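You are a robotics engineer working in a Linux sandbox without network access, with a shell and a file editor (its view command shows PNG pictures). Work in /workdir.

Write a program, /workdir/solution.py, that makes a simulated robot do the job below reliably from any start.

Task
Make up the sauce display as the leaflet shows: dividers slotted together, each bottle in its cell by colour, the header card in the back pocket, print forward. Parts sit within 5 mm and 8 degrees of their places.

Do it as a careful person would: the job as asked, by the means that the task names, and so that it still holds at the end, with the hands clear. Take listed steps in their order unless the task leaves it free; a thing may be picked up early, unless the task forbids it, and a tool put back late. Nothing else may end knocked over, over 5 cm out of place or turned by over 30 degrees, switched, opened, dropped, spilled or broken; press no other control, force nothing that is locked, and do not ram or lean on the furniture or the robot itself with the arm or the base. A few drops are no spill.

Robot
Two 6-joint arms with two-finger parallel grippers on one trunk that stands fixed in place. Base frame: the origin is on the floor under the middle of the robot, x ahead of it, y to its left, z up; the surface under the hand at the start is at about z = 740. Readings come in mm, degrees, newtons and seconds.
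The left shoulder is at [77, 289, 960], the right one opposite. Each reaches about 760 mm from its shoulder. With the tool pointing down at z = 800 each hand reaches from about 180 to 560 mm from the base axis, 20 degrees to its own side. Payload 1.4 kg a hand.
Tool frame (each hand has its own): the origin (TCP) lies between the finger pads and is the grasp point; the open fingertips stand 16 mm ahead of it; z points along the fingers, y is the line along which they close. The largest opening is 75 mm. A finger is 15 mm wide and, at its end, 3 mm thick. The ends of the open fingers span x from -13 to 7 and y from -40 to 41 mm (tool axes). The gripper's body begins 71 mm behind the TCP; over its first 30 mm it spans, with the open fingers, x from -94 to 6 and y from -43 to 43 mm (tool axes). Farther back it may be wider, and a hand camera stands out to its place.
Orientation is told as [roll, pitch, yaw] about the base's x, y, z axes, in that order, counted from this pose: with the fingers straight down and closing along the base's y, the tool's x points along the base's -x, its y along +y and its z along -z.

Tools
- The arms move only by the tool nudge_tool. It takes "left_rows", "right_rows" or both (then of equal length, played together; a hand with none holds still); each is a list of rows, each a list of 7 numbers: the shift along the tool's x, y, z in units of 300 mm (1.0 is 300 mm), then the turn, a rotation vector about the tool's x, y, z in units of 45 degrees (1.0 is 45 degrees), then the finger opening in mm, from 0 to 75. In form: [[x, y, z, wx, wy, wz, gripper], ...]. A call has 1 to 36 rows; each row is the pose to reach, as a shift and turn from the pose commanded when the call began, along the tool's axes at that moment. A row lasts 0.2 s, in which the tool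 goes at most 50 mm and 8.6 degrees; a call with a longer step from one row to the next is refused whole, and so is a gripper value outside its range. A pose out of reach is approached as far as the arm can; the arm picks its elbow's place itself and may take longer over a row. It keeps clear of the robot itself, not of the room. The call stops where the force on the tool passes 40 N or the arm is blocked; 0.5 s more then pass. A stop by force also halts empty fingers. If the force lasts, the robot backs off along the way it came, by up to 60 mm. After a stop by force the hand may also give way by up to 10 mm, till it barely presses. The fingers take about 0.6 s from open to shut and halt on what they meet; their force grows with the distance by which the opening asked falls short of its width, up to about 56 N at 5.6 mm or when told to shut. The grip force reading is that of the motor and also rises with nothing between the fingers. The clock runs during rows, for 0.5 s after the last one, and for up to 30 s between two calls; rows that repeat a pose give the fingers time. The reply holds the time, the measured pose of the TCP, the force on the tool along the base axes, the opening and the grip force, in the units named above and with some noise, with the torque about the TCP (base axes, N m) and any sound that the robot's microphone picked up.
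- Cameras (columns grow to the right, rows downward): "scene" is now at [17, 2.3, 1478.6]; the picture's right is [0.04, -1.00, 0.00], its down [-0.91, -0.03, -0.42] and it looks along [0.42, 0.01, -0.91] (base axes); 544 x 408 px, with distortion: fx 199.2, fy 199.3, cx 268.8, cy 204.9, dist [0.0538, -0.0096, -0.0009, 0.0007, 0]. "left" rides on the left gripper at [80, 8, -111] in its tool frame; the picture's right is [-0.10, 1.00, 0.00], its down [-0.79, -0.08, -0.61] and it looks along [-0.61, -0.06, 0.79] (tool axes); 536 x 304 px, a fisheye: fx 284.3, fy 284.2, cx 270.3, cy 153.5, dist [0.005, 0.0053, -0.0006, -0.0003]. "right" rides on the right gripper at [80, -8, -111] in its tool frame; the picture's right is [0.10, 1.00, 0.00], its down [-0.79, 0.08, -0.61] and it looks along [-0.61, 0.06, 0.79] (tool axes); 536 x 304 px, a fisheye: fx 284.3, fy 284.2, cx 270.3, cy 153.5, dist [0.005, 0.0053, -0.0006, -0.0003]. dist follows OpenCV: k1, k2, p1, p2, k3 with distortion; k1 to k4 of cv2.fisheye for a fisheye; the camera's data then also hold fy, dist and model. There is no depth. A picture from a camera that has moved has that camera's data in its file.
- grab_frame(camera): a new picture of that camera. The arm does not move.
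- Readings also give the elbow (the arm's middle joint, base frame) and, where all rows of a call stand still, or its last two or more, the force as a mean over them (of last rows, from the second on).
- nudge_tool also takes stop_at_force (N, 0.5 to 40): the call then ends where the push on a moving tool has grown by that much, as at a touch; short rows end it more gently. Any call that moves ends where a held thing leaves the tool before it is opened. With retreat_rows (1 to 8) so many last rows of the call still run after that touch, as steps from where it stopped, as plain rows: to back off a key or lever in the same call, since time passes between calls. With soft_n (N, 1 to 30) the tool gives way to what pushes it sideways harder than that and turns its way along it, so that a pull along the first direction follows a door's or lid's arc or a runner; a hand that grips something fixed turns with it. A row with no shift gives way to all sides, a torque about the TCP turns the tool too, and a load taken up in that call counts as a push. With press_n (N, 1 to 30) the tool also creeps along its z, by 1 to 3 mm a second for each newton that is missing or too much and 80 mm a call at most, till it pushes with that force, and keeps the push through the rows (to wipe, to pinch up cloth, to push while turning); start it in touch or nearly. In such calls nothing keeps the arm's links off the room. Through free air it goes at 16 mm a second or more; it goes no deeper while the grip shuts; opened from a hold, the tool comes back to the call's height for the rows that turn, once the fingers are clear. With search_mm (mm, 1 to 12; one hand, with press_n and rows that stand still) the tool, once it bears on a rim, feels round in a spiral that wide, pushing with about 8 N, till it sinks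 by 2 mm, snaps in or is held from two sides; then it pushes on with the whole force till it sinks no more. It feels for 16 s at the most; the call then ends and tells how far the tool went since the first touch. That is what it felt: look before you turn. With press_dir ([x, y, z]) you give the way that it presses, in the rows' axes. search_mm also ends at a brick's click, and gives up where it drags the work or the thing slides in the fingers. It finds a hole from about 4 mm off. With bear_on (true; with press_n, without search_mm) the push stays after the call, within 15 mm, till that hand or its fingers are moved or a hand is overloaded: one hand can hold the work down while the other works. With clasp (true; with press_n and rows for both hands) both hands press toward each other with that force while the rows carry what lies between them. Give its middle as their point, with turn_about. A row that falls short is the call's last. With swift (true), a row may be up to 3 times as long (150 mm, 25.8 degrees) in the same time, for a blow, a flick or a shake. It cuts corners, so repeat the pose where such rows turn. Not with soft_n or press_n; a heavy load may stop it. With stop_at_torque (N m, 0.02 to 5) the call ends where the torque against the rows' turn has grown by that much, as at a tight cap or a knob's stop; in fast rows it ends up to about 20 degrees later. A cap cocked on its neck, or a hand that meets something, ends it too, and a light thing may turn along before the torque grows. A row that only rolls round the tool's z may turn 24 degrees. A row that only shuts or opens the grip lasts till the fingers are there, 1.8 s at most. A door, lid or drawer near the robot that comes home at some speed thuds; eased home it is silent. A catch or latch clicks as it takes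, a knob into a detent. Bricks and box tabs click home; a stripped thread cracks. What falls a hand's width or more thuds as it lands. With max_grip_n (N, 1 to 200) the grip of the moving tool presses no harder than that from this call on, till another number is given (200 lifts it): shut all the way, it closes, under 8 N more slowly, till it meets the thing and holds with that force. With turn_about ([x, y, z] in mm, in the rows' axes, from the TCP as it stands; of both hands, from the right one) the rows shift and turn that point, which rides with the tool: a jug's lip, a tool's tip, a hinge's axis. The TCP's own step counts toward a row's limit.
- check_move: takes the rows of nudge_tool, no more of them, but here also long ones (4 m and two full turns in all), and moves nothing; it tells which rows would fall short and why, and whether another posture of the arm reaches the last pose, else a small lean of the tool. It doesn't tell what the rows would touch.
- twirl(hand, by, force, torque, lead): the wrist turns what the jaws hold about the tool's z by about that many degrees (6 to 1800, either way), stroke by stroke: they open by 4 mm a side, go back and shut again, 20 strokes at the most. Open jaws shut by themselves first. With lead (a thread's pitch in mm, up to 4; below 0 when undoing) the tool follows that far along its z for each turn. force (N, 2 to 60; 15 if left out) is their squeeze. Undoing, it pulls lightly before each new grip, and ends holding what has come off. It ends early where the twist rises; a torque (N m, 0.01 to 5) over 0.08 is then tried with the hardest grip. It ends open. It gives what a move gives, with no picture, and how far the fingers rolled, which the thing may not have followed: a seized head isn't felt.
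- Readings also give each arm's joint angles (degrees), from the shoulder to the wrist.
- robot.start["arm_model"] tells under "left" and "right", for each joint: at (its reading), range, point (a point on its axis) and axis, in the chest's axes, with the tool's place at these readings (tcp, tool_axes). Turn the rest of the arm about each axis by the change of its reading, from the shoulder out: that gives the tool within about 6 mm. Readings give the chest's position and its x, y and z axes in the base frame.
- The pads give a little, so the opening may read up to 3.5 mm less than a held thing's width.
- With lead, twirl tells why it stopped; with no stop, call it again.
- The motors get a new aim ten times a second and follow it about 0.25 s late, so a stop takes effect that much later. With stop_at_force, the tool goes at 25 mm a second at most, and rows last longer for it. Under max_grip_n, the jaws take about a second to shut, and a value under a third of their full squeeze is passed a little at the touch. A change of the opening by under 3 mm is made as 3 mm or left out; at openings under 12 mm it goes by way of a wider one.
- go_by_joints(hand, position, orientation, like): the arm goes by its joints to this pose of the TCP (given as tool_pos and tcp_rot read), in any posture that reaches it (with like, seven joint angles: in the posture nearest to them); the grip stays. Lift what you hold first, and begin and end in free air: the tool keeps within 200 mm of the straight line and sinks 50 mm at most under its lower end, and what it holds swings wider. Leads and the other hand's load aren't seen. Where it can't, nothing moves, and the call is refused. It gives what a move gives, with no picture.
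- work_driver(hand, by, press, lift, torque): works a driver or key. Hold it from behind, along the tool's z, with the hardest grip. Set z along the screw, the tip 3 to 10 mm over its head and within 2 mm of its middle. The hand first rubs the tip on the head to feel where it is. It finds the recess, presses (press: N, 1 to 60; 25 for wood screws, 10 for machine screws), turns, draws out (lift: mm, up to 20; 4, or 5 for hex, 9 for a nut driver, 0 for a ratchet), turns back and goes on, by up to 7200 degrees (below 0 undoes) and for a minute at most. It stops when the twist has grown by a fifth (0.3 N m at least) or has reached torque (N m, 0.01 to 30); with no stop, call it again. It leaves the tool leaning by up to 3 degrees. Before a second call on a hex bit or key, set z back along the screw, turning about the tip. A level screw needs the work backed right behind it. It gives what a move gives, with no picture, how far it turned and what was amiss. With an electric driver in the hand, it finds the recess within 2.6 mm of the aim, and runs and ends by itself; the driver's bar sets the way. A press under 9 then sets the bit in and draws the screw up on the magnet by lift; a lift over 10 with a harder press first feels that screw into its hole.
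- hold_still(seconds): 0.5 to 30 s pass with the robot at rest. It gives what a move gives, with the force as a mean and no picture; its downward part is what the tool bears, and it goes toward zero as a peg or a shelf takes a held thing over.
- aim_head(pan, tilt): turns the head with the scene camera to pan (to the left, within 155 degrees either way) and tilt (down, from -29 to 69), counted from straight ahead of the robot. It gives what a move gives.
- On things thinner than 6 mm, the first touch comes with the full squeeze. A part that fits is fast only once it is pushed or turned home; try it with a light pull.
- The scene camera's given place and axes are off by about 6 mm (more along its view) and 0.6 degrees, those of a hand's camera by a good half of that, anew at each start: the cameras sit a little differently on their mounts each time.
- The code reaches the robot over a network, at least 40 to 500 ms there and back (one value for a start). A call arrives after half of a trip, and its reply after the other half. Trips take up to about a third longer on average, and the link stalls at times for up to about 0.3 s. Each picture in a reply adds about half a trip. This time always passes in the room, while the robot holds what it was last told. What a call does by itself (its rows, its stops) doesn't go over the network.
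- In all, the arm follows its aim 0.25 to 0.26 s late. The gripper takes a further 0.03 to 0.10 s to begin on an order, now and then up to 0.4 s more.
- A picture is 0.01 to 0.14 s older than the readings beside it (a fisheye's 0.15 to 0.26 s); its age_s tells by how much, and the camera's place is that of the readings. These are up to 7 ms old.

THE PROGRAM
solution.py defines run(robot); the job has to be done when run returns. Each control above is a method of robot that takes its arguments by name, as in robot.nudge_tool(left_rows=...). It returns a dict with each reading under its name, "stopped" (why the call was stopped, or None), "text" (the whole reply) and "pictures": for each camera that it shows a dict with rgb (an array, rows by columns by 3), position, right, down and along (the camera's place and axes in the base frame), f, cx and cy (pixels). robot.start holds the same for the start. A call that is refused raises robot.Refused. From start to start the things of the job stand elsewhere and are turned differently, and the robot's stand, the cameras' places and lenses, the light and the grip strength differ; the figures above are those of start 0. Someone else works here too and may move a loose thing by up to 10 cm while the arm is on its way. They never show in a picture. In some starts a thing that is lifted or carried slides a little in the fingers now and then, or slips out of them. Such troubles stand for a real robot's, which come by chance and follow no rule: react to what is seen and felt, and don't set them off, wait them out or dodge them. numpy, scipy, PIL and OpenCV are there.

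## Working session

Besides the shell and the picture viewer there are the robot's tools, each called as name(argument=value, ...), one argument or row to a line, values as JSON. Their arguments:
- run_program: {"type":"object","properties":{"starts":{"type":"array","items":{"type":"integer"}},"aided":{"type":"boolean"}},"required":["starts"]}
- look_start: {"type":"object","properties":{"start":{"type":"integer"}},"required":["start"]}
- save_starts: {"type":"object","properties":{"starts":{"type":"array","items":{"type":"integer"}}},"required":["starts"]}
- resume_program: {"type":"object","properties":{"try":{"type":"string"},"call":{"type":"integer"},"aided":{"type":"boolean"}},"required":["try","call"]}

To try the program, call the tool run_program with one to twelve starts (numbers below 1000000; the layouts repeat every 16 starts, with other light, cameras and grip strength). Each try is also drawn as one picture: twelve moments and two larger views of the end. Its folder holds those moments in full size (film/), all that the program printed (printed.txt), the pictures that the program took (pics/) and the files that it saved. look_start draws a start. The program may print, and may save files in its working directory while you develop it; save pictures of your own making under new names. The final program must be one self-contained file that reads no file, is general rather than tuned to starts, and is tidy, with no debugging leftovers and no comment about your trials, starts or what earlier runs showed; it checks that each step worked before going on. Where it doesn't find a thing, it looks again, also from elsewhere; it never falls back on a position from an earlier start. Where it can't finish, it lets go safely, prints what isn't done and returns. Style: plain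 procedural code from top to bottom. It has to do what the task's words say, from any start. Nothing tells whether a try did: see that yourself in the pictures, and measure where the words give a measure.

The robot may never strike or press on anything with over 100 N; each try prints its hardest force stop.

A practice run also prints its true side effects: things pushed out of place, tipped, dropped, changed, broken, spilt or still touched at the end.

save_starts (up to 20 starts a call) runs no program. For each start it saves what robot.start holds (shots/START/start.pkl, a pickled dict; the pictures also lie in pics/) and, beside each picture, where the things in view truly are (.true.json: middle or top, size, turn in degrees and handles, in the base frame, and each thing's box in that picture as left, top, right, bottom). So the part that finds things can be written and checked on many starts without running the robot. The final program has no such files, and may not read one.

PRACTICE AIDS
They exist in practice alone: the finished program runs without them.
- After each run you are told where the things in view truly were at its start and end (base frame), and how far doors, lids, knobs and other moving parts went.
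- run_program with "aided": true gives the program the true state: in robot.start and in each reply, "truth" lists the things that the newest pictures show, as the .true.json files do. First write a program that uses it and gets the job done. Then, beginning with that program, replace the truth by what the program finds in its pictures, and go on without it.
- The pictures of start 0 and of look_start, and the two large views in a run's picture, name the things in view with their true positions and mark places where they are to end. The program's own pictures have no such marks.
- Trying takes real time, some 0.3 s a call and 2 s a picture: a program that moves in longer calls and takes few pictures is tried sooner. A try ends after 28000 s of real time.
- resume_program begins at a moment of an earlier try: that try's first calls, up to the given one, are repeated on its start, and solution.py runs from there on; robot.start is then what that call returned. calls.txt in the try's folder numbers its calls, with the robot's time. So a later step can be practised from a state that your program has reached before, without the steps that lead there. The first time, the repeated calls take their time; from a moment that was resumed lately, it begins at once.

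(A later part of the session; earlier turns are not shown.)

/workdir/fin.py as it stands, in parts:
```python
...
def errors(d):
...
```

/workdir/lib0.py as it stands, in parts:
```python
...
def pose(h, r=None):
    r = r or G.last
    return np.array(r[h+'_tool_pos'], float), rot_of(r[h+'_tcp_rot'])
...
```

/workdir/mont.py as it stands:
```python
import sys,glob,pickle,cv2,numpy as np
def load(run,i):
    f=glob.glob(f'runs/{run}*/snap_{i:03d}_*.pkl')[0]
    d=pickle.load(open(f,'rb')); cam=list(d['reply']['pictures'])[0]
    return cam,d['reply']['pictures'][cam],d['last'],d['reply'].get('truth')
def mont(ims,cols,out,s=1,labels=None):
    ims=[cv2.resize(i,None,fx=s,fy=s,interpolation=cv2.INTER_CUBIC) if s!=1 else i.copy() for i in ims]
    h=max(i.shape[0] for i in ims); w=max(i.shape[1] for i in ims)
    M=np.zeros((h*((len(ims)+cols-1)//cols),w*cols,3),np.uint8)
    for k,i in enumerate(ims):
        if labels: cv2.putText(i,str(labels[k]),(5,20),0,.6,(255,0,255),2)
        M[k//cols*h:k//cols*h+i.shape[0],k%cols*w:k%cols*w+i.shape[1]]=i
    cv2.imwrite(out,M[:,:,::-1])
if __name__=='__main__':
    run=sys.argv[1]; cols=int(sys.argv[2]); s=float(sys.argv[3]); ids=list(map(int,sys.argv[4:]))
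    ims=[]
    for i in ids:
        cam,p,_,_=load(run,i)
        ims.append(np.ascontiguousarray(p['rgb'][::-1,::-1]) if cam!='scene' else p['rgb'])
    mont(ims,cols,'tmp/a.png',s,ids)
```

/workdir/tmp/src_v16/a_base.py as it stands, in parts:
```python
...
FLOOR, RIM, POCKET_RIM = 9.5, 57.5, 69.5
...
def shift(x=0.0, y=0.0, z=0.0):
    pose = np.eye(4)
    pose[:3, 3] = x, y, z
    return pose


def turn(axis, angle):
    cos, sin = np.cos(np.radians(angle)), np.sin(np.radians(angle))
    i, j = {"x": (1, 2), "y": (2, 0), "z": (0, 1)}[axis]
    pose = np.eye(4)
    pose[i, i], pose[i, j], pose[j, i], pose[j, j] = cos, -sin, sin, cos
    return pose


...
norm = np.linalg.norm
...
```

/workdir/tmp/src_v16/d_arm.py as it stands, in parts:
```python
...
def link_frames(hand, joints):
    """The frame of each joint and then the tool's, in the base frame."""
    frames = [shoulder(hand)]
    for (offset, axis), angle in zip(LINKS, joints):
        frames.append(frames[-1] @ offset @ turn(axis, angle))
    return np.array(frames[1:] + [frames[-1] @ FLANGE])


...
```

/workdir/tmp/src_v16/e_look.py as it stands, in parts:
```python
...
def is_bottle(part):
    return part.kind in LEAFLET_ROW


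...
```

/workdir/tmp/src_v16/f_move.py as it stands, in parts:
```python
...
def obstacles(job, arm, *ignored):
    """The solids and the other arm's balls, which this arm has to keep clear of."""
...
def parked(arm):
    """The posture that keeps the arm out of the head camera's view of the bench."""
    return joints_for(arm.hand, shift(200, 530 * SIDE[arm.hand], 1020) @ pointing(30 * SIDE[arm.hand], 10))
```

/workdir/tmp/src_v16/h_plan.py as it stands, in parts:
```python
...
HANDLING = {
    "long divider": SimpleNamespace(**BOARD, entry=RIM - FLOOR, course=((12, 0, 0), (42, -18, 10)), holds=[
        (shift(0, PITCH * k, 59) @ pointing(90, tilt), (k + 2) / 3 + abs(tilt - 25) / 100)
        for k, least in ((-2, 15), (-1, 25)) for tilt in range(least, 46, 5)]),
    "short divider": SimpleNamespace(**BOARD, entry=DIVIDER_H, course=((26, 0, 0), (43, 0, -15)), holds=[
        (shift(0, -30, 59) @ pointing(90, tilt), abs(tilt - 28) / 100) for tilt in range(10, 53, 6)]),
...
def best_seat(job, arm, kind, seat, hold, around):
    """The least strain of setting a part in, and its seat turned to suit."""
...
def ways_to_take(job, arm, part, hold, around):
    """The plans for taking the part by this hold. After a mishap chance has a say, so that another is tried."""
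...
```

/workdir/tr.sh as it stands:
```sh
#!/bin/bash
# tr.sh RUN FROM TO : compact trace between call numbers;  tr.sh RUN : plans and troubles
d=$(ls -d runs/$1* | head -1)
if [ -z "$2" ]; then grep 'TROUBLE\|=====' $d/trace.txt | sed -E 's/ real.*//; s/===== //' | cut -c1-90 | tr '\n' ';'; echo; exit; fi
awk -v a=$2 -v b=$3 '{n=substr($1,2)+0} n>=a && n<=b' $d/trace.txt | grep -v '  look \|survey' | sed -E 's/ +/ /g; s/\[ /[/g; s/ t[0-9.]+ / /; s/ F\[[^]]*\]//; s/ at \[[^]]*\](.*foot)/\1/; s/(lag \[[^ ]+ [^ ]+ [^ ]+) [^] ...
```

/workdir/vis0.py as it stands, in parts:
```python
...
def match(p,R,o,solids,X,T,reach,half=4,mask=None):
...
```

```bash
cd /workdir; W=170 ./tr.sh 016_start79 455 482; echo; W=170 ./tr.sh 016_start79 580 607
```

```text
[455] R n8 lag [2.7 1.6 10.4] gap 24.1 foot [-5.8 -253.2 130.2]
[456] R n11 lag [0.5 3.9 3.7] gap 24.1 foot [-19.6 -126. 171.2]
[457] R n5 lag [1.2 4.9 4.6] gap 24.1 foot [21. -101.2 100.1]
[457] -- lower
[459] part red R103/0.76 L91/0.85 foot [21.5 -102.5 100.5] up [0.9 1.3] yaw 164 e [-0.6 -1.2 0.5] tilt 1 yaw -39.0
[459] cell  R164/0.78 L105/0.92 foot [0.3 0.4 9.5] up [0.2 -0. ] yaw 90 e [-0.6 -0.6 -0.5] tilt 0 yaw -90.0
[459] cell  R18/1.00 L33/0.91 foot [0. -70.1 9.5] up [-0. 0.1] yaw -0 e [-1. -0.1 -0.5] tilt 0 yaw 0.0
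[459] offset [0.2 0.2 0. ]
[460] R n3 lag [1.8 4.9 11.4] gap 24.1 foot [22.4 -94.9 88.3]
[462] part red R103/0.75 L93/0.73 foot [22.6 -95.3 87.8] up [0.4 0.4] yaw 165 e [-0. -0.9 -0.2] tilt 1 yaw -38.0
[462] cell  R73/0.86 L105/0.92 foot [0.2 0.4 9.5] up [0.1 0. ] yaw 90 e [-0.7 -0.6 -0.5] tilt 0 yaw -90.0
[462] cell  R21/1.00 L33/0.88 foot [0.1 -70.1 9.5] up [-0. 0.1] yaw -0 e [-0.9 -0. -0.5] tilt 0 yaw 0.0
[462] offset [0.1 0.2 0. ]
[463] R n3 lag [1.5 4.3 11.] gap 24.1 foot [24.4 -93.9 82.7]
[464] R n3 lag [0.7 3.5 8.] gap 24.1 foot [25.1 -93.3 80.2]
[465] R n3 lag [0.7 3.2 9.6] gap 24.1 foot [23.9 -93.9 76.5]
[466] R n3 lag [1. 3.1 9.2] gap 24.1 foot [23.5 -93.9 71.5]
[467] R n3 lag [2.5 3.1 7.7] gap 24.1 foot [21.9 -94.5 67.5]
[468] R n3 lag [2.7 3.5 5.9] gap 24.1 foot [23.6 -94.7 63.8]
[469] R n3 lag [2.8 3.5 5.9] gap 24.1 foot [23.9 -94.2 58.3]
[470] R n3 lag [2. 3. 3.1] gap 24.1 foot [25.5 -93.4 55.4]
[471] R n3 lag [2.3 1.9 2.] gap 24.1 foot [25.2 -92.2 51. ]
[472] R n3 lag [1.7 1.8 1.7] gap 24.1 foot [25.8 -92. 45.8]
[473] R n3 lag [1.6 2.3 1.8] gap 24.1 foot [25.8 -92.5 40.2]
[474] R n4 lag [2.2 2.8 0.6] gap 24.1 foot [25.2 -92.9 32.4]
[475] R n4 lag [1.9 2.2 1.7] gap 24.1 foot [25.4 -92.4 22.2]
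[476] R n4 lag [2.1 1.9 2.9] gap 24.1 foot [25.3 -92.2 12.1]
[477] R n3 lag [2. 2.1 -0.4] gap 24.1 foot [25.4 -92.1 9.9]
[477] -- let_go
[478] R n2 at [25.6 -90.6 116.8] lag [1.8 2.1 -0.5] gap 40.1 
[479] R n6 at [25.9 -90.9 160.6] lag [-0.5 0.5 1.1] gap 40.1 
[481] part red R88/0.82 L80/0.89 foot [25.4 -89.9 9.7] up [-0.3 -0.7] yaw 165 e [0.1 0.4 -0.3] tilt 0 yaw -38.0
[481] ===== ck 11 yellow real 1157s
[482] L n19 at [-267.7 430.2 277.9] lag [-0.6 0.4 2.] gap 75.0 

[580] part green R87/0.79 L114/0.60 R81/0.83 L114/0.73 foot [-43.7 -178.5 19.5] up [2.1 1.9] yaw 135 e [-0.6 -0.6 -0.6] tilt 2 yaw -69.0
[580] -- set_in
[581] R n6 lag [4.5 3.1 11.] gap 24.1 foot [-51.1 -183.3 79.2]
[582] R n6 lag [2.5 3.8 6.1] gap 24.1 foot [-63.9 -87.1 129. ]
[583] R n4 lag [3.5 5. 5.8] gap 24.1 foot [-28.6 -54.6 99.1]
[583] -- lower
[585] part green R60/0.85 L91/0.45 R60/0.85 L91/0.54 R60/0.83 L89/0.44 R59/0.83 L89/0.49 R69/0.42 L92/0.46 R70/0.40 L95/0.41 foot [-28.4 -54.5 99. ] up [1. 0.8] yaw 135 e
[585] cell  R0/0.00 L40/0.90 foot [0.2 -0. 9.5] up [0.2 -0. ] yaw 90 e [-0.7 -1. -0.5] tilt 0 yaw -90.0
[585] cell  NO R0/0.00 L8/0.75 foot [0.1 -70.1 9.5] up [-0. 0.1] yaw -0 e [-0.9 -0. -0.5] tilt 0 yaw 5.0
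[585] cell  NO R0/0.00 L13/0.92 foot [0. -22.7 9.5] up [-0. 0.1] yaw 1 e [-1. 0.3 -0.5] tilt 0 yaw 2.0
[585] offset [0.1 0.9 0. ]
[586] R n4 lag [1. 3.6 3.9] gap 24.1 foot [-20.4 -44.6 95.4]
[587] R n3 lag [1.7 3.6 5.7] gap 24.1 foot [-24.6 -46.8 88.1]
[589] part green R58/0.86 L79/0.49 R59/0.86 L79/0.54 R58/0.88 L79/0.47 R64/0.78 L77/0.58 R65/0.40 L80/0.53 R63/0.37 L76/0.36 foot [-24.8 -47.6 87.9] up [0.5 0.4] yaw 135 
[589] cell  R0/0.00 L38/0.92 foot [0.3 -0. 9.5] up [0.2 -0. ] yaw 90 e [-0.7 -1. -0.5] tilt 0 yaw -90.0
[589] cell  NO R1/0.00 L4/0.25 R1/0.00 L4/0.25 R3/1.00 L5/1.00 foot [0.1 -70.1 9.5] up [-0. 0.1] yaw -0 e [-0.9 -0. -0.5] tilt 0 yaw 5.0
[589] cell  NO R0/0.00 L13/0.77 foot [0. -22.7 9.5] up [-0. 0.1] yaw 1 e [-1. 0.3 -0.5] tilt 0 yaw 2.0
[589] offset [0.1 0.9 0. ]
[590] R n3 lag [1.4 4.3 5.6] gap 24.1 foot [-23.5 -47. 82.7]
[591] R n3 lag [2.8 4. 5.8] gap 24.1 foot [-25. -45.9 77. ]
[592] R n3 lag [2. 2.9 3.8] gap 24.1 foot [-22.3 -45.3 73.5]
[593] R n3 lag [2.4 3.2 5.2] gap 24.1 foot [-23.9 -46.6 66.7]
[594] R n3 lag [3. 3.2 3.9] gap 24.1 foot [-24.4 -46.9 62.5]
[595] R n3 lag [3.5 3.8 3.6] gap 24.1 foot [-24.1 -47.3 57.3]
[596] R n3 lag [4.1 3.6 4.3] gap 24.1 foot [-24.1 -46.1 51.2]
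[597] R n3 lag [3.9 3.4 3.7] gap 24.1 foot [-23.9 -45.8 46.2]
[598] R n3 lag [3.5 2.8 3.6] gap 24.1 foot [-23.4 -45.1 40.9]
[599] R n4 lag [3. 2.9 3.3] gap 24.1 foot [-23. -45.4 32.2]
[600] R n4 lag [3.1 2.3 4.7] gap 24.1 foot [-23. -45. 21.8]
[601] R n4 lag [3.6 2.4 4.3] gap 24.1 foot [-23.6 -45.4 13.2]
[602] R n3 lag [2.4 1.7 1.3] gap 24.1 foot [-22.2 -44.2 10.7]
[603] R n3 lag [0.9 0.8 -3.7] gap 24.1 foot [-19.6 -42.4 10.1]
[603] -- let_go
[604] R n2 at [-22.2 -44.3 114.4] lag [0.8 -0. -3.1] gap 40.1 
[605] R n7 at [-23.4 -45.5 153.7] lag [0.9 1.2 5.5] gap 40.1 
[607] part green R79/0.85 L59/0.75 foot [-21.6 -42.2 9.7] up [-0.5 -0.9] yaw 135 e [-0. -0.1 -0.3] tilt 0 yaw -69.0
[607] ===== ck 14 red real 1461s
```

```bash
cd /workdir; cat > t37.py <<'E'
# bottle offsets: estimate after release, truth after release, truth at end
import re,sys,glob,numpy as np
from fin import errors
A=[]
for d in sorted(glob.glob(f'runs/{sys.argv[1]}*')):
    E=errors(d)[6:]; L=open(d+'/trace.txt').read().split('\n'); last=None
    for l in L:
        if re.search(r'  part (red|green|yellow)',l) and 'est-true' in l: last=l
        if ('=====' in l or '-- withdraw' in l) and last:
            f=np.array(re.search(r'foot \[(.*?)\]',last)[1].split(),float); e=np.array(re.search(r'est-true \[(.*?)\]',last)[1].split(),float); last=None
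            if abs(f[0])<40 and abs(f[1])<120:
                i=int(round(2-f[1]/47.45)); nom=np.array([np.sign(f[0])*23.7,(2-i)*47.45]); end=E[i+5*(f[0]<0)][1][:2]
                A.append(np.r_[f[:2]-nom,f[:2]-e[:2]-nom-(.3,0),end,int(d.split('start')[1]),i+5*(f[0]<0)])
A=np.array(A); np.set_printoptions(precision=1,suppress=True)
n=lambda x:np.linalg.norm(x,axis=1); q=lambda x:np.percentile(x,[50,90,97,100])
print(len(A),'est',q(n(A[:,:2])),'true',q(n(A[:,2:4])),'end',q(n(A[:,4:6])),'est-true',q(n(A[:,:2]-A[:,2:4])),'moved later',q(n(A[:,4:6]-A[:,2:4])))
print('mean',A[:,:6].mean(0)); print(A[n(A[:,4:6])>3.3])
E
python3 t37.py 016
```

```text
110 est [2.  3.9 5.3 5.7] true [2.1 4.  5.2 5.6] end [1.7 3.2 3.9 5. ] est-true [0.6 1.1 1.3 1.4] moved later [0.6 1.3 1.6 1.8]
mean [1.  0.2 0.8 0.2 0.4 0.2]
[[ 3.7 -4.4  3.1 -4.4  2.4 -3.  65.   7. ]
 [ 3.7  4.2  3.2  4.4  2.4  3.5 67.   8. ]
 [ 1.9  3.7  2.   3.5  2.   2.9 68.   4. ]
 [ 4.1  3.4  4.2  3.2  2.4  3.  70.   7. ]
 [ 1.4  3.6  1.2  3.9  1.   3.5 73.   3. ]
 [ 2.1 -2.2  2.2 -3.   2.  -2.9 78.   0. ]
 [ 3.3 -2.4  2.8 -2.9  2.4 -3.  78.   7. ]
 [ 2.2  4.5  2.1  4.2  2.   3.5 79.   3. ]
 [ 1.7  5.   1.3  4.6  1.   4.9 79.   4. ]
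 [ 2.3  3.9  2.3  4.4  1.4  3.  79.   7. ]
 [ 2.1  5.2  1.8  5.4  1.4  4.5 79.   8. ]]
```

```bash
cd /workdir; grep "plan \|survey" runs/016_start72/trace.txt | cut -c1-200 | head -12; cat > t38.py <<'E'
from dev import *
def ck(run,k):
    d=glob.glob(f'/workdir/runs/{run}*')[0]; state,org,n,_=pickle.load(open(f'{d}/ck_{k:02d}.pkl','rb')); job=SimpleNamespace(**state); job.mishaps=0
    for a in job.arms.values():
        if not a.load: a.joints=parked(a); a.aim=a.reading=link_frames(a.hand,a.joints)[-1]; a.gap=a.opening=75
    return job
if __name__=='__main__':
  for k,y in ((4,-23.7),(5,23.7)):
    job=ck('016_start72',k); seat=shift(0,y,FLOOR)@turn('z',90)
    parts=[p for p in job.parts if p.kind=='short divider' and not p.done]
    nob=SimpleNamespace(**{**vars(job),'parts':[p for p in job.parts if not is_bottle(p)]})
    for arm in job.arms.values():
        print(k,arm.hand,'seat',[round(best_seat(job,arm,'short divider',seat,h,obstacles(job,arm))[0],1) for h,_ in HANDLING['short divider'].holds])
        for p in parts:
            for j in (job,nob): print('   take',p.pose[:2,3],[round(min(q.cost for q in ways_to_take(j,arm,p,h,obstacles(j,arm,p))),1) for h,_ in HANDLING['short divider'].holds])
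E
python3 t38.py | sed 's/np.float64//g; s/[()]//g'
```

```text
[8] survey r[-172.  -90.] r[-135. -206.] r[-58. 253.] r[  6. 205.] g[-152.  357.] g[-62. 175.] g[ -16. -194.] g[  65. -405.] y[-154. -303.] y[115. 348.]
[31] survey r[-172.  -90.] r[-134. -206.] r[-58. 253.] r[  6. 205.] g[-152.  357.] g[-62. 175.] g[ -17. -194.] g[  65. -405.] y[-154. -303.] y[115. 348.]
[31] plan long divider left cost 1.20 hold [  0.  -94.8  59. ] tilt 15 angle 180 skew 0 part [-130.    0.    6.] seat [0.  0.  9.5]
[66] plan red right cost 0.08 hold [  0.   0. 105.] tilt 25 angle 60 skew 0 part [-172.4  -90.    -0. ] seat [ -80. -420.    0.]
[94] plan short divider right cost 2.12 hold [  0. -30.  59.] tilt 34 angle 180 skew 0 part [  95. -250.    6.] seat [  0.  -70.6   9.5]
[147] survey r[-134. -206.] r[ -80. -423.] r[-58. 253.] r[  6. 206.] g[-152.  358.] g[-62. 175.] g[ -18. -194.] y[-154. -303.] y[115. 348.] g[  65. -405.]
[147] plan short divider left cost 1.57 hold [  0. -30.  59.] tilt 22 angle 180 skew 0 part [ 95. 250.   6.] seat [ 0.  72.5  9.5]
[191] survey r[-134. -207.] r[ -80. -423.] r[-58. 253.] r[  6. 205.] g[-152.  357.] g[-62. 175.] g[ -18. -194.] y[-153. -304.] y[114. 348.] g[  65. -405.]
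[191] plan short divider left cost 3.88 hold [  0. -30.  59.] tilt 22 angle 180 skew 0 part [ 95. 195.   6.] seat [  0.  -22.3   9.5]
[236] survey r[-134. -207.] r[ -80. -423.] r[-58. 253.] r[  4. 205.] g[-152.  357.] g[-62. 175.] g[ -20. -194.] y[-153. -304.] y[114. 348.] g[  65. -405.]
[242] survey r[-134. -207.] r[ -80. -423.] r[-58. 253.] r[  3. 204.] g[-152.  357.] g[-62. 175.] g[ -18. -194.] y[-153. -304.] y[114. 348.] g[  65. -405.]
[248] survey r[-134. -207.] r[ -80. -423.] r[-58. 253.] r[  3. 204.] g[-152.  357.] g[-62. 175.] g[ -17. -194.] y[-153. -304.] y[114. 348.] g[  65. -405.]
4 left seat [1.5, 1.1, 0.8, 0.7, 0.8, 0.7, 0.8, 0.8]
   take [  95. -195.] [inf, inf, inf, inf, inf, inf, inf, inf]
   take [  95. -195.] [inf, inf, inf, inf, inf, inf, 0.6, 0.3]
   take [ 95. 195.] [inf, 0.9, 0.8, inf, inf, inf, inf, inf]
   take [ 95. 195.] [inf, 0.6, 0.2, 0.1, 0.1, 0.1, 0.1, 0.1]
4 right seat [inf, inf, inf, inf, inf, inf, 1.2, 1.0]
   take [  95. -195.] [inf, inf, inf, inf, 1.0, inf, inf, inf]
   take [  95. -195.] [inf, inf, inf, inf, 0.3, 0.2, 0.1, 0.1]
   take [ 95. 195.] [inf, inf, inf, inf, inf, inf, inf, inf]
   take [ 95. 195.] [inf, inf, inf, inf, inf, inf, inf, inf]
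5 left seat [1.4, 1.0, 0.8, 0.7, 0.8, 0.7, 0.8, 0.8]
   take [  95. -195.] [inf, inf, inf, inf, inf, inf, inf, inf]
   take [  95. -195.] [inf, inf, inf, inf, inf, inf, 0.5, 0.3]
5 right seat [inf, inf, inf, inf, inf, inf, inf, inf]
   take [  95. -195.] [inf, inf, inf, inf, 0.9, 1.8, inf, inf]
   take [  95. -195.] [inf, inf, inf, inf, 0.3, 0.2, 0.1, 0.1]
```

```bash
cd /workdir; cat > t39.py <<'E'
# tries per plan
import re,sys,glob
for pre in sys.argv[1:]:
 for d in sorted(glob.glob(f'runs/{pre}*')):
    out=[]
    for l in open(d+'/trace.txt'):
        m=re.match(r'\[(\d+)\] plan (\w)\w+ (?:divider |card )?(\w)',l)
        if m: out.append([m[2]+m[3].upper(),m[1],0,0,'*' if re.search(r'seat \[.* -?0\.\s*\]',l) else ''])
        if '-- lower' in l and out: out[-1][2]+=1
        if '-- look_round' in l and out: out[-1][3]+=1
    print(d[5:],' '.join(f"{a}{s}"+(f"[{n}]x{k}" if k!=1 else '')+(f"[{n}]look{r}" if r else '') for a,n,k,r,s in out))
E
python3 t39.py 016; W=200 ./tr.sh 016_start68 497 506; python3 - <<'E'
import pickle
log,_=pickle.load(open('/workdir/runs/016_start68/log.pkl','rb'))
for n,name,k,r in log:
    if n==502: print([l for l in r['text'].split('\n') if 'reach' in l or 'joint ang' in l])
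E
```

```text
016_start64 lR[33]look1 sL sR sL sR yR gL gR rL rR yL gL gR rL rR hR
016_start65 lL rR* sR sL gR* sR sL yR gL gR rL rR yL gL gR rL rR hR[719]x8
016_start66 lL gR* sR sL sR sL yR gL gR rL rR yL gL gR rL rR hR[686]x4
016_start67 lL sR sL sR sL yL gL gR rL rR yR gL gR rL rR hR[676]x3
016_start68 lL sR sL yR* sR sL yL gL gR rL rR yR[494]x0 yR gL gR[591]x2 rL rR hR
016_start69 lL sR sL sR sL yL gL gR rL rR yR gL gR rL rR hL[665]x2
016_start70 lL sR sL sR sL yL gL gR[341]x0 gR rL rR yR gL gR rL rR hL
016_start71 lL sR sL sR sL yL gL gR rL rR yR gL gR rL rR hR[653]x2
016_start72 lL rR* sR sL sL
016_start73 lR yL* sL sR sL gR* sR yL gL gR rL rR yR gL gR rL rR hL[718]x3
016_start78 lR sL sR rL* sL sR yR gL gR rL rR yL gL gR rL rR hL[694]x7
016_start79 lR rL* sL sR sL sR yL gL gR rL rR yR gL gR rL rR hR[692]x8
[497] part yellow R118/0.95 foot [-157. -420.8 0.2] up [-0. 0.] yaw 90 e [1.9 -0.8 0.2] tilt 0 yaw -134.0
[498] R n4 at [-178. -408. 130.3] lag [0.9 -1.8 -0.9] gap 62.0 
[499] part yellow R100/0.93 foot [-156.9 -420.6 0.4] up [-0.1 0.1] yaw 90 e [2.1 -0.6 0.4] tilt 0 yaw -134.0
[500] R n4 at [-166.7 -417.1 114.7] lag [1.9 -0.5 -0.4] gap 62.0 
[501] R n3 at [-160.9 -419.1 109.7] lag [2.1 0.1 -0.6] gap 62.0 
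[502] TROUBLE a move ended early: out of reach
[505] TRUTH l[0,-1,44]y-90 s[0,23,44]y0 s[0,70,44]y0 s[1,-71,44]y4 s[0,-25,44]y3 h[125,0,98]y-90 r[-75,268,56] r[24,95,66] g[-136,216,56] g[23,47,66] y[-159,-420,56] y[23,-1,66] g[-16,-169,56] g[24,-4
[506] R n2 at [-158. -418.7 108.8] lag [0.1 0. 0.1] gap 62.0 
['left_joint angles: [-13.6, 5.5, 0.0, 104.9, 46.3, 69.2, -40.6]', 'right_joint angles: [23.7, -15.5, 0.0, 158.0, 5.8, 124.3, 42.8]', "right hand out of reach, approached as far as the arm can: row 2 (row 2: the arm would meet the robot's body; short by 4.0 mm and 0.0 degrees)"]
```

```bash
cd /workdir; W=200 ./tr.sh 016_start65 731 790 | cut -c1-150
```

```text
[731] L n4 at [119.8 114.1 165.4] lag [0.4 -0.2 4.2] gap 50.0 
[732] part  L65/0.86 foot [126.1 -0.5 5.9] up [-0.3 -0. ] yaw 90 e [0.6 -0.6 0.4] tilt 0 yaw -90.0
[733] L n4 at [124.5 92.8 166.6] lag [0.3 -0.3 3.5] gap 50.0 
[734] L n3 at [126.7 85.6 166.5] lag [0.2 -0.7 1.2] gap 50.0 
[735] L n3 at [127.9 80.3 166.6] lag [0.5 -1.4 -2.4] gap 50.0 
[736] R n2 at [125.5 -77.4 163. ] lag [1.5 0.2 -3.1] gap 5.8 
[737] L n2 at [125.7 79.1 161.7] lag [2.7 -0.1 2.6] gap 14.8 
[738] R n10 at [120.7 -78.6 246.4] lag [4.6 1.2 1.9] gap 3.2 
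[738] L n10 at [123.5 77.6 244.3] lag [2.6 1.4 2.2] gap 14.8 
[738] -- hand_over
[739] R n4 lag [3. 1.3 2.4] gap 3.2 foot [107.6 -1.9 90.2]
[739] L n4 at [105.7 78.1 244.8] lag [2.5 1.8 3.9] gap 14.4 
[740] R n4 lag [-0.4 1.8 2.3] gap 3.2 foot [91.2 -2.5 92. ]
[740] L n4 at [86.5 78.2 246.3] lag [3.7 2.9 5.2] gap 13.6 
[741] R n4 lag [-4.9 2.6 1.8] gap 3.0 foot [75.2 -3.1 94. ]
[741] L n4 at [67.1 78.4 248.9] lag [6.5 4.9 7.] gap 12.4 
[742] R n2 lag [-3.9 2.8 1.9] gap 2.8 foot [73.8 -3.3 93.9]
[743] L n2 at [71. 79.8 250. ] lag [2.6 3.4 5.5] gap 49.6 
[744] L n6 at [49.9 152.8 272.1] lag [2.8 0.3 0.1] gap 49.6 
[744] -- watch
[745] L n18 at [-28.5 191.1 292.7] lag [-1.1 -0.3 2.9] gap 74.8 
[747] part  L167/0.89 R44/0.95 foot [69.2 -3.9 88.7] up [0. 0.3] yaw 89 e [1.2 -0.5 -0.8] tilt 0 yaw -91.0
[747] -- set_in
[748] R n4 lag [-1.8 1.1 6.6] gap 2.4 foot [48.7 -2.7 88.1]
[748] -- lower
[750] part  L134/0.84 R41/0.98 foot [48.8 -2.5 87.6] up [0.7 0.4] yaw 90 e [1. -0.9 -0.9] tilt 1 yaw -90.0
[751] R n3 lag [-1.9 -0.2 0.7] gap 2.4 foot [50. 2.1 88.3]
[752] R n3 lag [-1.2 -0.7 -0.5] gap 2.4 foot [48.8 0.9 84.3]
[753] R n3 lag [-0.8 -0.3 -1.7] gap 2.4 foot [48.6 0. 80.3]
[755] part  L134/0.83 R38/0.92 foot [48.5 0.1 79.4] up [-0.1 -0. ] yaw 90 e [2.4 -3. -2.1] tilt 0 yaw -90.0
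[756] R n3 lag [-0.5 -0.6 -4.3] gap 2.4 foot [48.8 0.6 76.6]
[757] R n3 lag [-0.7 -1. -3.1] gap 2.4 foot [48.6 0.4 70. ]
[758] R n3 lag [0.2 -1. -0.9] gap 2.4 foot [49.3 -0.4 62. ]
[759] R n3 lag [0.3 -0.7 -0.7] gap 2.4 foot [51.7 -0.9 56. ]
[760] R n3 lag [-0.9 -0.8 -5.1] gap 2.4 foot [54.7 0. 54.9]
[761] R n3 lag [-0.2 -0.8 -9.8] gap 2.4 foot [55. 0.6 54.3]
[762] R n3 lag [-0.1 -1.3 -14.] gap 2.4 foot [55.2 1.7 53.6]
[763] R n8 lag [-0.3 1. 6.9] gap 2.4 foot [53. -0.2 103. ]
[764] R n3 lag [-0.1 -0.2 3.5] gap 2.4 foot [47.6 -0.9 91.4]
[764] -- lower
[766] part  L137/0.85 R41/0.83 foot [47.7 -0.4 92.2] up [0.5 0.1] yaw 90 e [1.5 -2.2 -1.3] tilt 0 yaw -90.0
[767] R n3 lag [-1.3 -0.2 -2.9] gap 2.4 foot [51.8 1.4 93.9]
[768] R n3 lag [-0.8 -0.2 -0.5] gap 2.4 foot [47.5 -0.3 85.8]
[769] R n3 lag [-1.3 0.1 -1.8] gap 2.4 foot [48.2 -0.5 81.4]
[771] part  L135/0.84 R40/0.97 foot [48.1 -0.4 81.3] up [0.3 0.1] yaw 90 e [1.5 -2.3 -2.2] tilt 0 yaw -90.0
[772] R n3 lag [-1.6 -0.3 -1.7] gap 2.4 foot [49.4 0.2 75.6]
[773] R n3 lag [-0.5 0.2 -2.9] gap 2.4 foot [48.5 -0.8 71.2]
[774] R n3 lag [0.4 0.4 -1.] gap 2.4 foot [49. -0.6 63.6]
[775] R n3 lag [1.2 -0.4 0.4] gap 2.4 foot [51.7 1.3 56.9]
[776] R n3 lag [0. -0.7 -2.7] gap 2.4 foot [53.8 1. 55. ]
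[777] R n3 lag [0.2 -0.8 -7.] gap 2.4 foot [54. 1.5 54.3]
[778] R n3 lag [0.2 -0.8 -11.1] gap 2.4 foot [54.8 2. 53.7]
[779] R n3 lag [-0.1 -0.5 -14.7] gap 2.4 foot [55.4 2.4 53. ]
[780] R n9 lag [-1.4 -0.2 8.1] gap 2.4 foot [54.4 1.7 101.7]
[781] R n3 lag [-1.6 -0.4 3.] gap 2.4 foot [48.9 -0.4 92. ]
[781] -- lower
[783] part  L135/0.84 R40/0.95 foot [49. -0.1 92.8] up [0.5 -0. ] yaw 90 e [1.7 -2.1 -1.7] tilt 0 yaw -90.0
[784] R n3 lag [-1. 0.6 0.7] gap 2.4 foot [48.7 0.8 89.7]
[785] R n3 lag [-1. 1. -2.] gap 2.4 foot [51.5 1.6 87. ]
[786] R n3 lag [-1.3 1.2 -0.7] gap 2.4 foot [50.6 1.4 80.1]
[788] part  L134/0.87 R41/0.95 foot [50.5 1.7 80.2] up [-0. 0.] yaw 90 e [1.5 -1.2 -1.3] tilt 0 yaw -90.0
[789] R n3 lag [-1.8 0.8 -0.8] gap 2.4 foot [49.3 1.9 74.6]
[790] R n3 lag [-0.9 0.1 -1.9] gap 2.4 foot [50. 3.7 70.9]
```

```bash
cd /workdir; python3 - <<'E'
import re,glob,numpy as np,pickle
np.set_printoptions(precision=1,suppress=True,linewidth=170)
for d in sorted(glob.glob('runs/016*')):
    t=open(d+'/trace.txt').read()
    if 'plan header' not in t: continue
    t=t[t.index('plan header'):]; h=t.split()[3]; t=t[t.index('-- set_in'):]
    E=[np.r_[np.array(m[1].split(),float),np.array(m[2].split(),float)] for m in re.finditer(r'part header card.*foot \[(.*?)\].*est-true \[(.*?)\]',t)]
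    E=np.array(E); hov=E[E[:,2]>60]; print(d[5:],h,t.count('-- lower'),'hover err',hov[:,3:].mean(0),'sd',hov[:,3:].std(0),'final',E[-1])
L,_=pickle.load(open('runs/016_start65/log.pkl','rb'))
print([t for t in L[0][3].get('truth',[]) or L[5][3]['truth'] if 'header' in t['name']])
E
```

```text
016_start64 right 1 hover err [-0.8  0.1  0.2] sd [0.1 0.3 0.1] final [51.3  1.2  9.5 -0.9 -0.  -0. ]
016_start65 right 8 hover err [ 1.8 -2.3 -1.6] sd [0.7 0.8 0.5] final [52.7 -1.5  9.   0.5 -1.4 -0.5]
016_start66 right 4 hover err [-0.1 -0.7 -0.6] sd [0.5 0.8 0.4] final [52.4 -0.2  9.3 -0.3 -1.1 -0.3]
016_start67 right 3 hover err [ 0.1 -0.1 -0.2] sd [0.3 0.4 0.3] final [52.1  1.2  9.   0.3 -0.7 -0.5]
016_start68 right 1 hover err [-0.1 -0.3 -1. ] sd [0.3 0.6 0.1] final [52.   1.3  9.1  0.   0.2 -0.4]
016_start69 left 2 hover err [ 0.2  0.7 -1. ] sd [0.2 0.3 0.4] final [53.1  0.1  9.4 -0.   0.8 -0.1]
016_start70 left 1 hover err [ 0.6  0.4 -0.8] sd [0.2 0.3 0.7] final [53.2  0.3  8.1  1.5  1.2 -1.4]
016_start71 right 2 hover err [-0.8 -0.2 -0.1] sd [0.4 0.3 0.3] final [52.1  1.1 10.  -0.9 -0.   0.5]
016_start73 left 3 hover err [-0.1  0.2 -0.7] sd [0.4 0.7 0.3] final [52.7  2.  10.7 -0.1  0.2  1.2]
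016_start78 left 7 hover err [ 1.1  2.5 -1.4] sd [0.7 0.7 0.5] final [51.8  2.3  9.6  0.7  2.1  0.1]
016_start79 right 8 hover err [ 0.1 -1.6 -0.1] sd [0.7 1.2 0.5] final [52.5  0.2  9.8 -0.2 -0.7  0.3]
[{'name': 'header card', 'centre': [640.0, 100.0, 838.0], 'size': [231.0, 3.0, 185.0], 'yaw': -90.0, 'tilt': 0, 'foot_top_z': [746.0, 931.0]}]
```

```bash
cd /workdir; cat t33.py; python3 t33.py 016_start65 771
```

```text
# show header views with overlay at the true pose (approx) : RUN n1 n2 ...
from dev import *
S=snaps(sys.argv[1]); ims=[]
for n in map(int,sys.argv[2:]):
    seen=set()
    for s in S:
        if s.n==n and s.file not in seen:
            seen.add(s.file); p,others,pt=unpack(s); body=solids_of([pt])
            ims.append(overlay(p,s.cam,others+body,1.6,show=body))
cv2.imwrite('tmp/o.png',np.vstack([np.hstack(ims[i:i+2]) for i in range(0,len(ims)-1,2)])[...,::-1])
```

View /workdir/tmp/o.png

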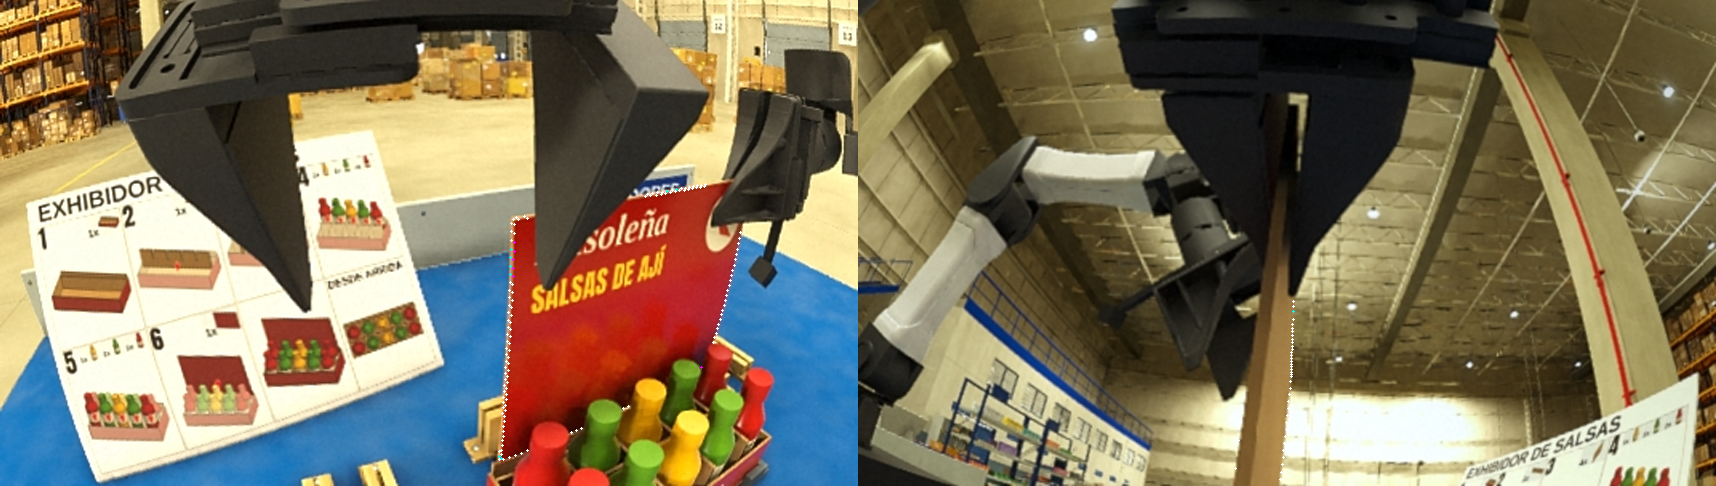

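```bash
cd /workdir; cat > t40.py <<'E'
import re,glob,sys,numpy as np
for pre in sys.argv[1:]:
  for d in sorted(glob.glob(f'runs/{pre}*')):
    t=open(d+'/trace.txt').read()
    if 'plan header' not in t: continue
    t=t[t.index('plan header'):]; h=t.split()[3]; t=t[t.index('-- set_in'):]
    if '-- let_go' in t: t=t[:t.index('-- let_go')]
    print(d[5:],h)
    for k,seg in enumerate(t.split('-- lower')[1:]):
        rows=[(np.array(m[2].split(),float),np.array(m[1].split(),float)) for m in re.finditer(r' n[345] at .*?lag \[(.*?)\].*foot \[(.*?)\]',seg)]
        p=list(re.finditer(r'part header card.*up \[(.*?)\] yaw (\S+) est-true \[(.*?)\] tilt (\S+) yaw (\S+)',seg))
        rows=[r for r in rows if 40<r[0][2]<76][:7]
        print('  ',k,'yaw',p[1][5] if len(p)>1 else '',' '.join(f"({f[0]:.1f},{f[1]:.0f},{f[2]:.0f}|{l[2]:.0f})" for f,l in rows))
E
python3 t40.py 016_start6[4-9] 016_start7[0-9]
```

```text
016_start64 right
   0 yaw -90.0 (49.1,0,72|3) (49.2,0,68|1) (51.0,0,64|-0) (52.2,-0,58|0) (52.6,-0,54|-1) (52.3,-0,46|1) (52.4,-0,41|1)
016_start65 right
   0 yaw -90.0 (48.6,0,70|-3) (49.3,-0,62|-1) (51.7,-1,56|-1) (54.7,0,55|-5) (55.0,1,54|-10) (55.2,2,54|-14)
   1 yaw -90.0 (49.4,0,76|-2) (48.5,-1,71|-3) (49.0,-1,64|-1) (51.7,1,57|0) (53.8,1,55|-3) (54.0,2,54|-7) (54.8,2,54|-11)
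   2 yaw -90.0 (49.3,2,75|-1) (50.0,4,71|-2) (48.3,1,65|1) (53.8,2,62|-1) (53.6,1,57|-1) (54.4,4,55|-5) (54.5,5,55|-9)
   3 yaw -89.0 (48.6,-0,75|-2) (49.7,-2,75|-4) (48.9,-1,75|-6) (49.7,-1,75|-7) (49.1,-2,75|-9) (48.4,-2,75|-12) (48.3,0,75|-16)
   4 yaw -90.0 (48.0,2,73|-4) (48.0,2,68|-4) (50.4,2,58|0) (51.8,2,57|-4) (52.7,3,57|-9) (52.9,4,57|-14)
   5 yaw -90.0 (49.2,-1,74|-2) (49.2,-3,70|0) (50.9,-3,65|-1) (54.0,-1,58|0) (54.7,-1,56|-3) (55.3,-0,55|-7) (55.3,-0,54|-10)
   6 yaw -90.0 (48.1,2,70|0) (48.1,3,64|0) (51.6,3,58|0) (52.7,5,56|-2) (54.2,4,56|-8) (54.7,6,55|-12) (54.7,6,54|-15)
   7 yaw -90.0 (49.3,-4,70|-3) (49.6,-3,62|-0) (52.8,-3,56|-0) (53.1,-3,54|-3) (52.6,-3,49|-4) (52.5,-3,43|-4)
016_start66 right
   0 yaw -90.0 (47.7,-1,68|-1) (52.0,0,62|-0) (52.5,0,58|-1) (53.6,1,56|-4) (53.1,2,56|-9) (52.6,3,55|-12)
   1 yaw -90.0 (48.0,-0,70|-3) (51.9,0,63|-2) (51.4,-0,58|-2) (52.5,1,57|-6) (52.7,1,56|-10) (52.8,2,55|-14)
   2 yaw -90.0 (49.3,1,73|-1) (50.0,2,68|-3) (51.9,1,60|0) (53.1,2,57|-2) (53.0,3,56|-6) (53.0,4,56|-10) (52.8,5,54|-13)
   3 yaw -90.0 (48.4,-2,75|-2) (48.2,-2,70|-3) (48.2,-2,62|-0) (51.5,-2,57|-1) (52.2,-1,55|-4) (51.8,-2,50|-4) (51.4,-1,44|-3)
016_start67 right
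   0 yaw -90.0 (48.9,0,75|-2) (48.3,0,71|-4) (48.3,-1,63|-1) (51.5,-0,57|-1) (52.9,1,57|-6) (53.4,1,56|-10) (54.5,2,55|-14)
   1 yaw -90.0 (49.1,1,72|-0) (50.8,1,70|-3) (50.3,1,62|0) (52.6,1,58|-1) (53.1,2,57|-6) (53.8,2,56|-10) (54.2,2,56|-14)
   2 yaw -90.0 (50.7,1,74|-1) (51.0,2,71|-3) (49.6,2,63|-1) (52.1,1,58|-1) (51.9,2,50|1) (52.5,2,50|-4) (52.1,2,43|-3)
016_start68 right
   0 yaw -90.0 (48.5,0,76|2) (50.1,0,72|0) (48.2,-0,69|1) (49.4,-1,59|5) (52.2,-0,56|3) (52.6,2,54|-0) (53.3,0,47|1)
016_start69 left
   0 yaw -90.0 (48.2,0,75|4) (50.1,0,73|-1) (49.3,-0,71|-1) (48.7,0,65|-0) (50.6,0,58|1) (53.5,-3,55|-0) (53.0,-5,53|-2)
   1 yaw -90.0 (48.9,-0,75|-0) (49.5,1,70|-1) (51.9,0,66|-3) (52.8,1,58|-1) (52.5,-0,52|-1) (51.7,0,46|-0) (51.6,0,42|-2)
016_start70 left
   0 yaw -90.0 (48.7,-0,74|-7) (47.9,1,64|-3) (51.9,-1,58|-3) (52.5,0,53|-3) (52.5,0,49|-5) (53.0,1,44|-6)
016_start71 right
   0 yaw -90.0 (49.4,-0,74|-2) (47.3,1,64|3) (51.4,1,61|0) (51.9,0,58|-1) (52.6,3,56|-4) (52.3,5,54|-7) (52.0,6,54|-10)
   1 yaw -90.0 (48.5,-0,68|1) (52.6,-0,62|1) (52.9,-0,56|2) (52.7,0,50|2) (52.1,0,45|2)
016_start73 left
   0 yaw -90.0 (48.6,-1,74|-0) (49.4,-1,71|-2) (50.6,1,63|-0) (51.7,-0,57|-1) (52.2,-0,57|-6) (53.2,-2,56|-10) (53.9,-3,53|-12)
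   1 yaw -90.0 (49.0,-0,75|0) (47.7,0,69|1) (50.2,-0,62|1) (53.8,-1,60|-2) (53.6,-1,57|-4) (53.1,-3,56|-7) (54.0,-2,56|-12)
   2 yaw -91.0 (49.0,3,72|-1) (51.2,2,71|-3) (50.0,1,69|-3) (50.4,2,61|0) (52.6,2,56|-1) (53.5,2,56|-6) (53.4,1,50|-5)
016_start78 left
   0 yaw -90.0 (48.9,-1,71|-3) (48.9,2,62|-0) (52.8,-1,58|-1) (53.4,-0,56|-5) (54.1,-1,56|-10) (54.5,-2,55|-14)
   1 yaw -90.0 (48.4,-0,74|-0) (48.8,0,71|-2) (49.1,0,63|0) (53.1,-1,58|-1) (54.9,0,57|-5) (55.0,0,56|-10) (55.3,-0,55|-14)
   2 yaw -90.0 (49.5,2,68|3) (53.5,2,67|-1) (52.7,2,61|-2) (54.3,1,58|-3) (54.9,2,55|-6) (55.1,2,54|-11) (55.6,2,53|-15)
   3 yaw -90.0 (48.7,-2,72|2) (48.2,-2,70|2) (48.8,-2,68|-2) (49.3,-1,60|0) (50.2,-3,58|-3) (52.7,-4,57|-8) (53.5,-4,57|-12)
   4 yaw -90.0 (48.4,2,72|-4) (48.6,2,66|-5) (50.2,2,57|-1) (50.9,2,56|-5) (52.0,1,56|-11) (52.7,0,56|-16)
   5 yaw -90.0 (49.6,-1,72|-4) (48.5,-1,66|-3) (53.2,-2,58|-1) (54.0,-3,56|-4) (54.3,-2,55|-9) (54.6,-2,55|-14)
   6 yaw -90.0 (50.2,3,73|-0) (49.9,3,73|-2) (48.9,3,71|-3) (49.4,3,65|-2) (52.0,2,60|-2) (52.4,4,56|-3) (52.7,3,52|-5)
016_start79 right
   0 yaw -90.0 (49.1,1,71|-3) (49.1,0,65|-2) (51.8,-0,60|-3) (53.1,0,58|-6) (53.4,2,56|-9) (53.0,3,55|-13)
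   1 yaw -90.0 (48.4,0,74|-1) (48.1,-0,68|-0) (51.4,0,63|-1) (51.8,-0,58|-1) (53.6,2,56|-4) (53.6,4,55|-7) (53.5,5,54|-10)
   2 yaw -90.0 (48.8,1,73|-0) (48.5,1,69|-2) (52.7,1,60|1) (53.9,3,58|-3) (54.0,4,57|-6) (54.1,6,56|-9) (54.2,6,55|-12)
   3 yaw -90.0 (49.6,-1,75|-2) (48.8,-1,73|-2) (49.2,-1,72|-4) (48.6,-2,70|-4) (48.7,-2,64|-3) (49.2,-2,57|-2) (51.5,1,58|-7)
   4 yaw -90.0 (47.4,2,75|-2) (47.7,2,70|-3) (48.0,4,65|-2) (51.1,2,59|-2) (52.0,3,58|-6) (52.6,5,58|-12) (52.1,5,58|-16)
   5 yaw -90.0 (51.3,-1,73|-2) (48.5,-2,70|-1) (49.7,-2,63|0) (53.2,-1,58|-1) (54.0,-1,56|-4) (54.0,-0,55|-8) (54.4,0,54|-11)
   6 yaw -90.0 (47.9,3,72|1) (48.2,3,69|-1) (50.3,2,59|3) (53.1,4,58|-2) (53.9,5,57|-6) (53.5,8,56|-10) (53.4,9,55|-12)
   7 yaw -90.0 (49.2,-3,74|-2) (48.8,-3,68|-1) (49.8,-4,61|0) (52.5,-3,56|-1) (53.6,-3,53|-3) (53.2,-3,48|-3) (52.5,-3,43|-4)
```

```bash
cd /workdir; python3 - <<'E'
import pickle,glob,numpy as np
for d in sorted(glob.glob('runs/016*')):
    log,_=pickle.load(open(d+'/log.pkl','rb'))
    J=np.array([r[h+'_joint angles'] for n,name,k,r in log if name=='nudge_tool' for h in('left','right')]); print(d[5:],J[J[:,3].argmax()],(J[:,3]>140).sum(),end='\n')
E
```

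```text
016_start64 [ -4.1 -12.7   0.  149.4  18.   94.1   8.5] 18
016_start65 [  3.   -2.9   0.  146.7   3.5 109.2  25.4] 16
016_start66 [  0.4  -6.1   0.  150.   -1.3  59.3 -33.7] 14
016_start67 [ 20.4  -1.7   0.  145.9  -0.2 123.   37.3] 13
016_start68 [ 23.7 -15.5   0.  158.    5.8 124.3  42.8] 27
016_start69 [ 26.7 -20.9   0.  140.5  -1.1  84.2  -5. ] 1
016_start70 [ 10.5  -0.9   0.  146.2  -3.1 118.2  30.4] 13
016_start71 [ 35.8  -1.7   0.  143.1   1.6  75.  -19.6] 8
016_start72 [ -9.6 -19.3   0.  139.   12.2  53.2 -25. ] 0
016_start73 [ 13.6 -23.8   0.  142.4   2.6  71.  -12.4] 11
016_start78 [ 1.700e+00 -1.000e-01  0.000e+00  1.443e+02 -4.000e-01  1.212e+02
  3.640e+01] 8
016_start79 [  0.3 -37.8   0.  149.1  13.6  58.9 -18.6] 16
```

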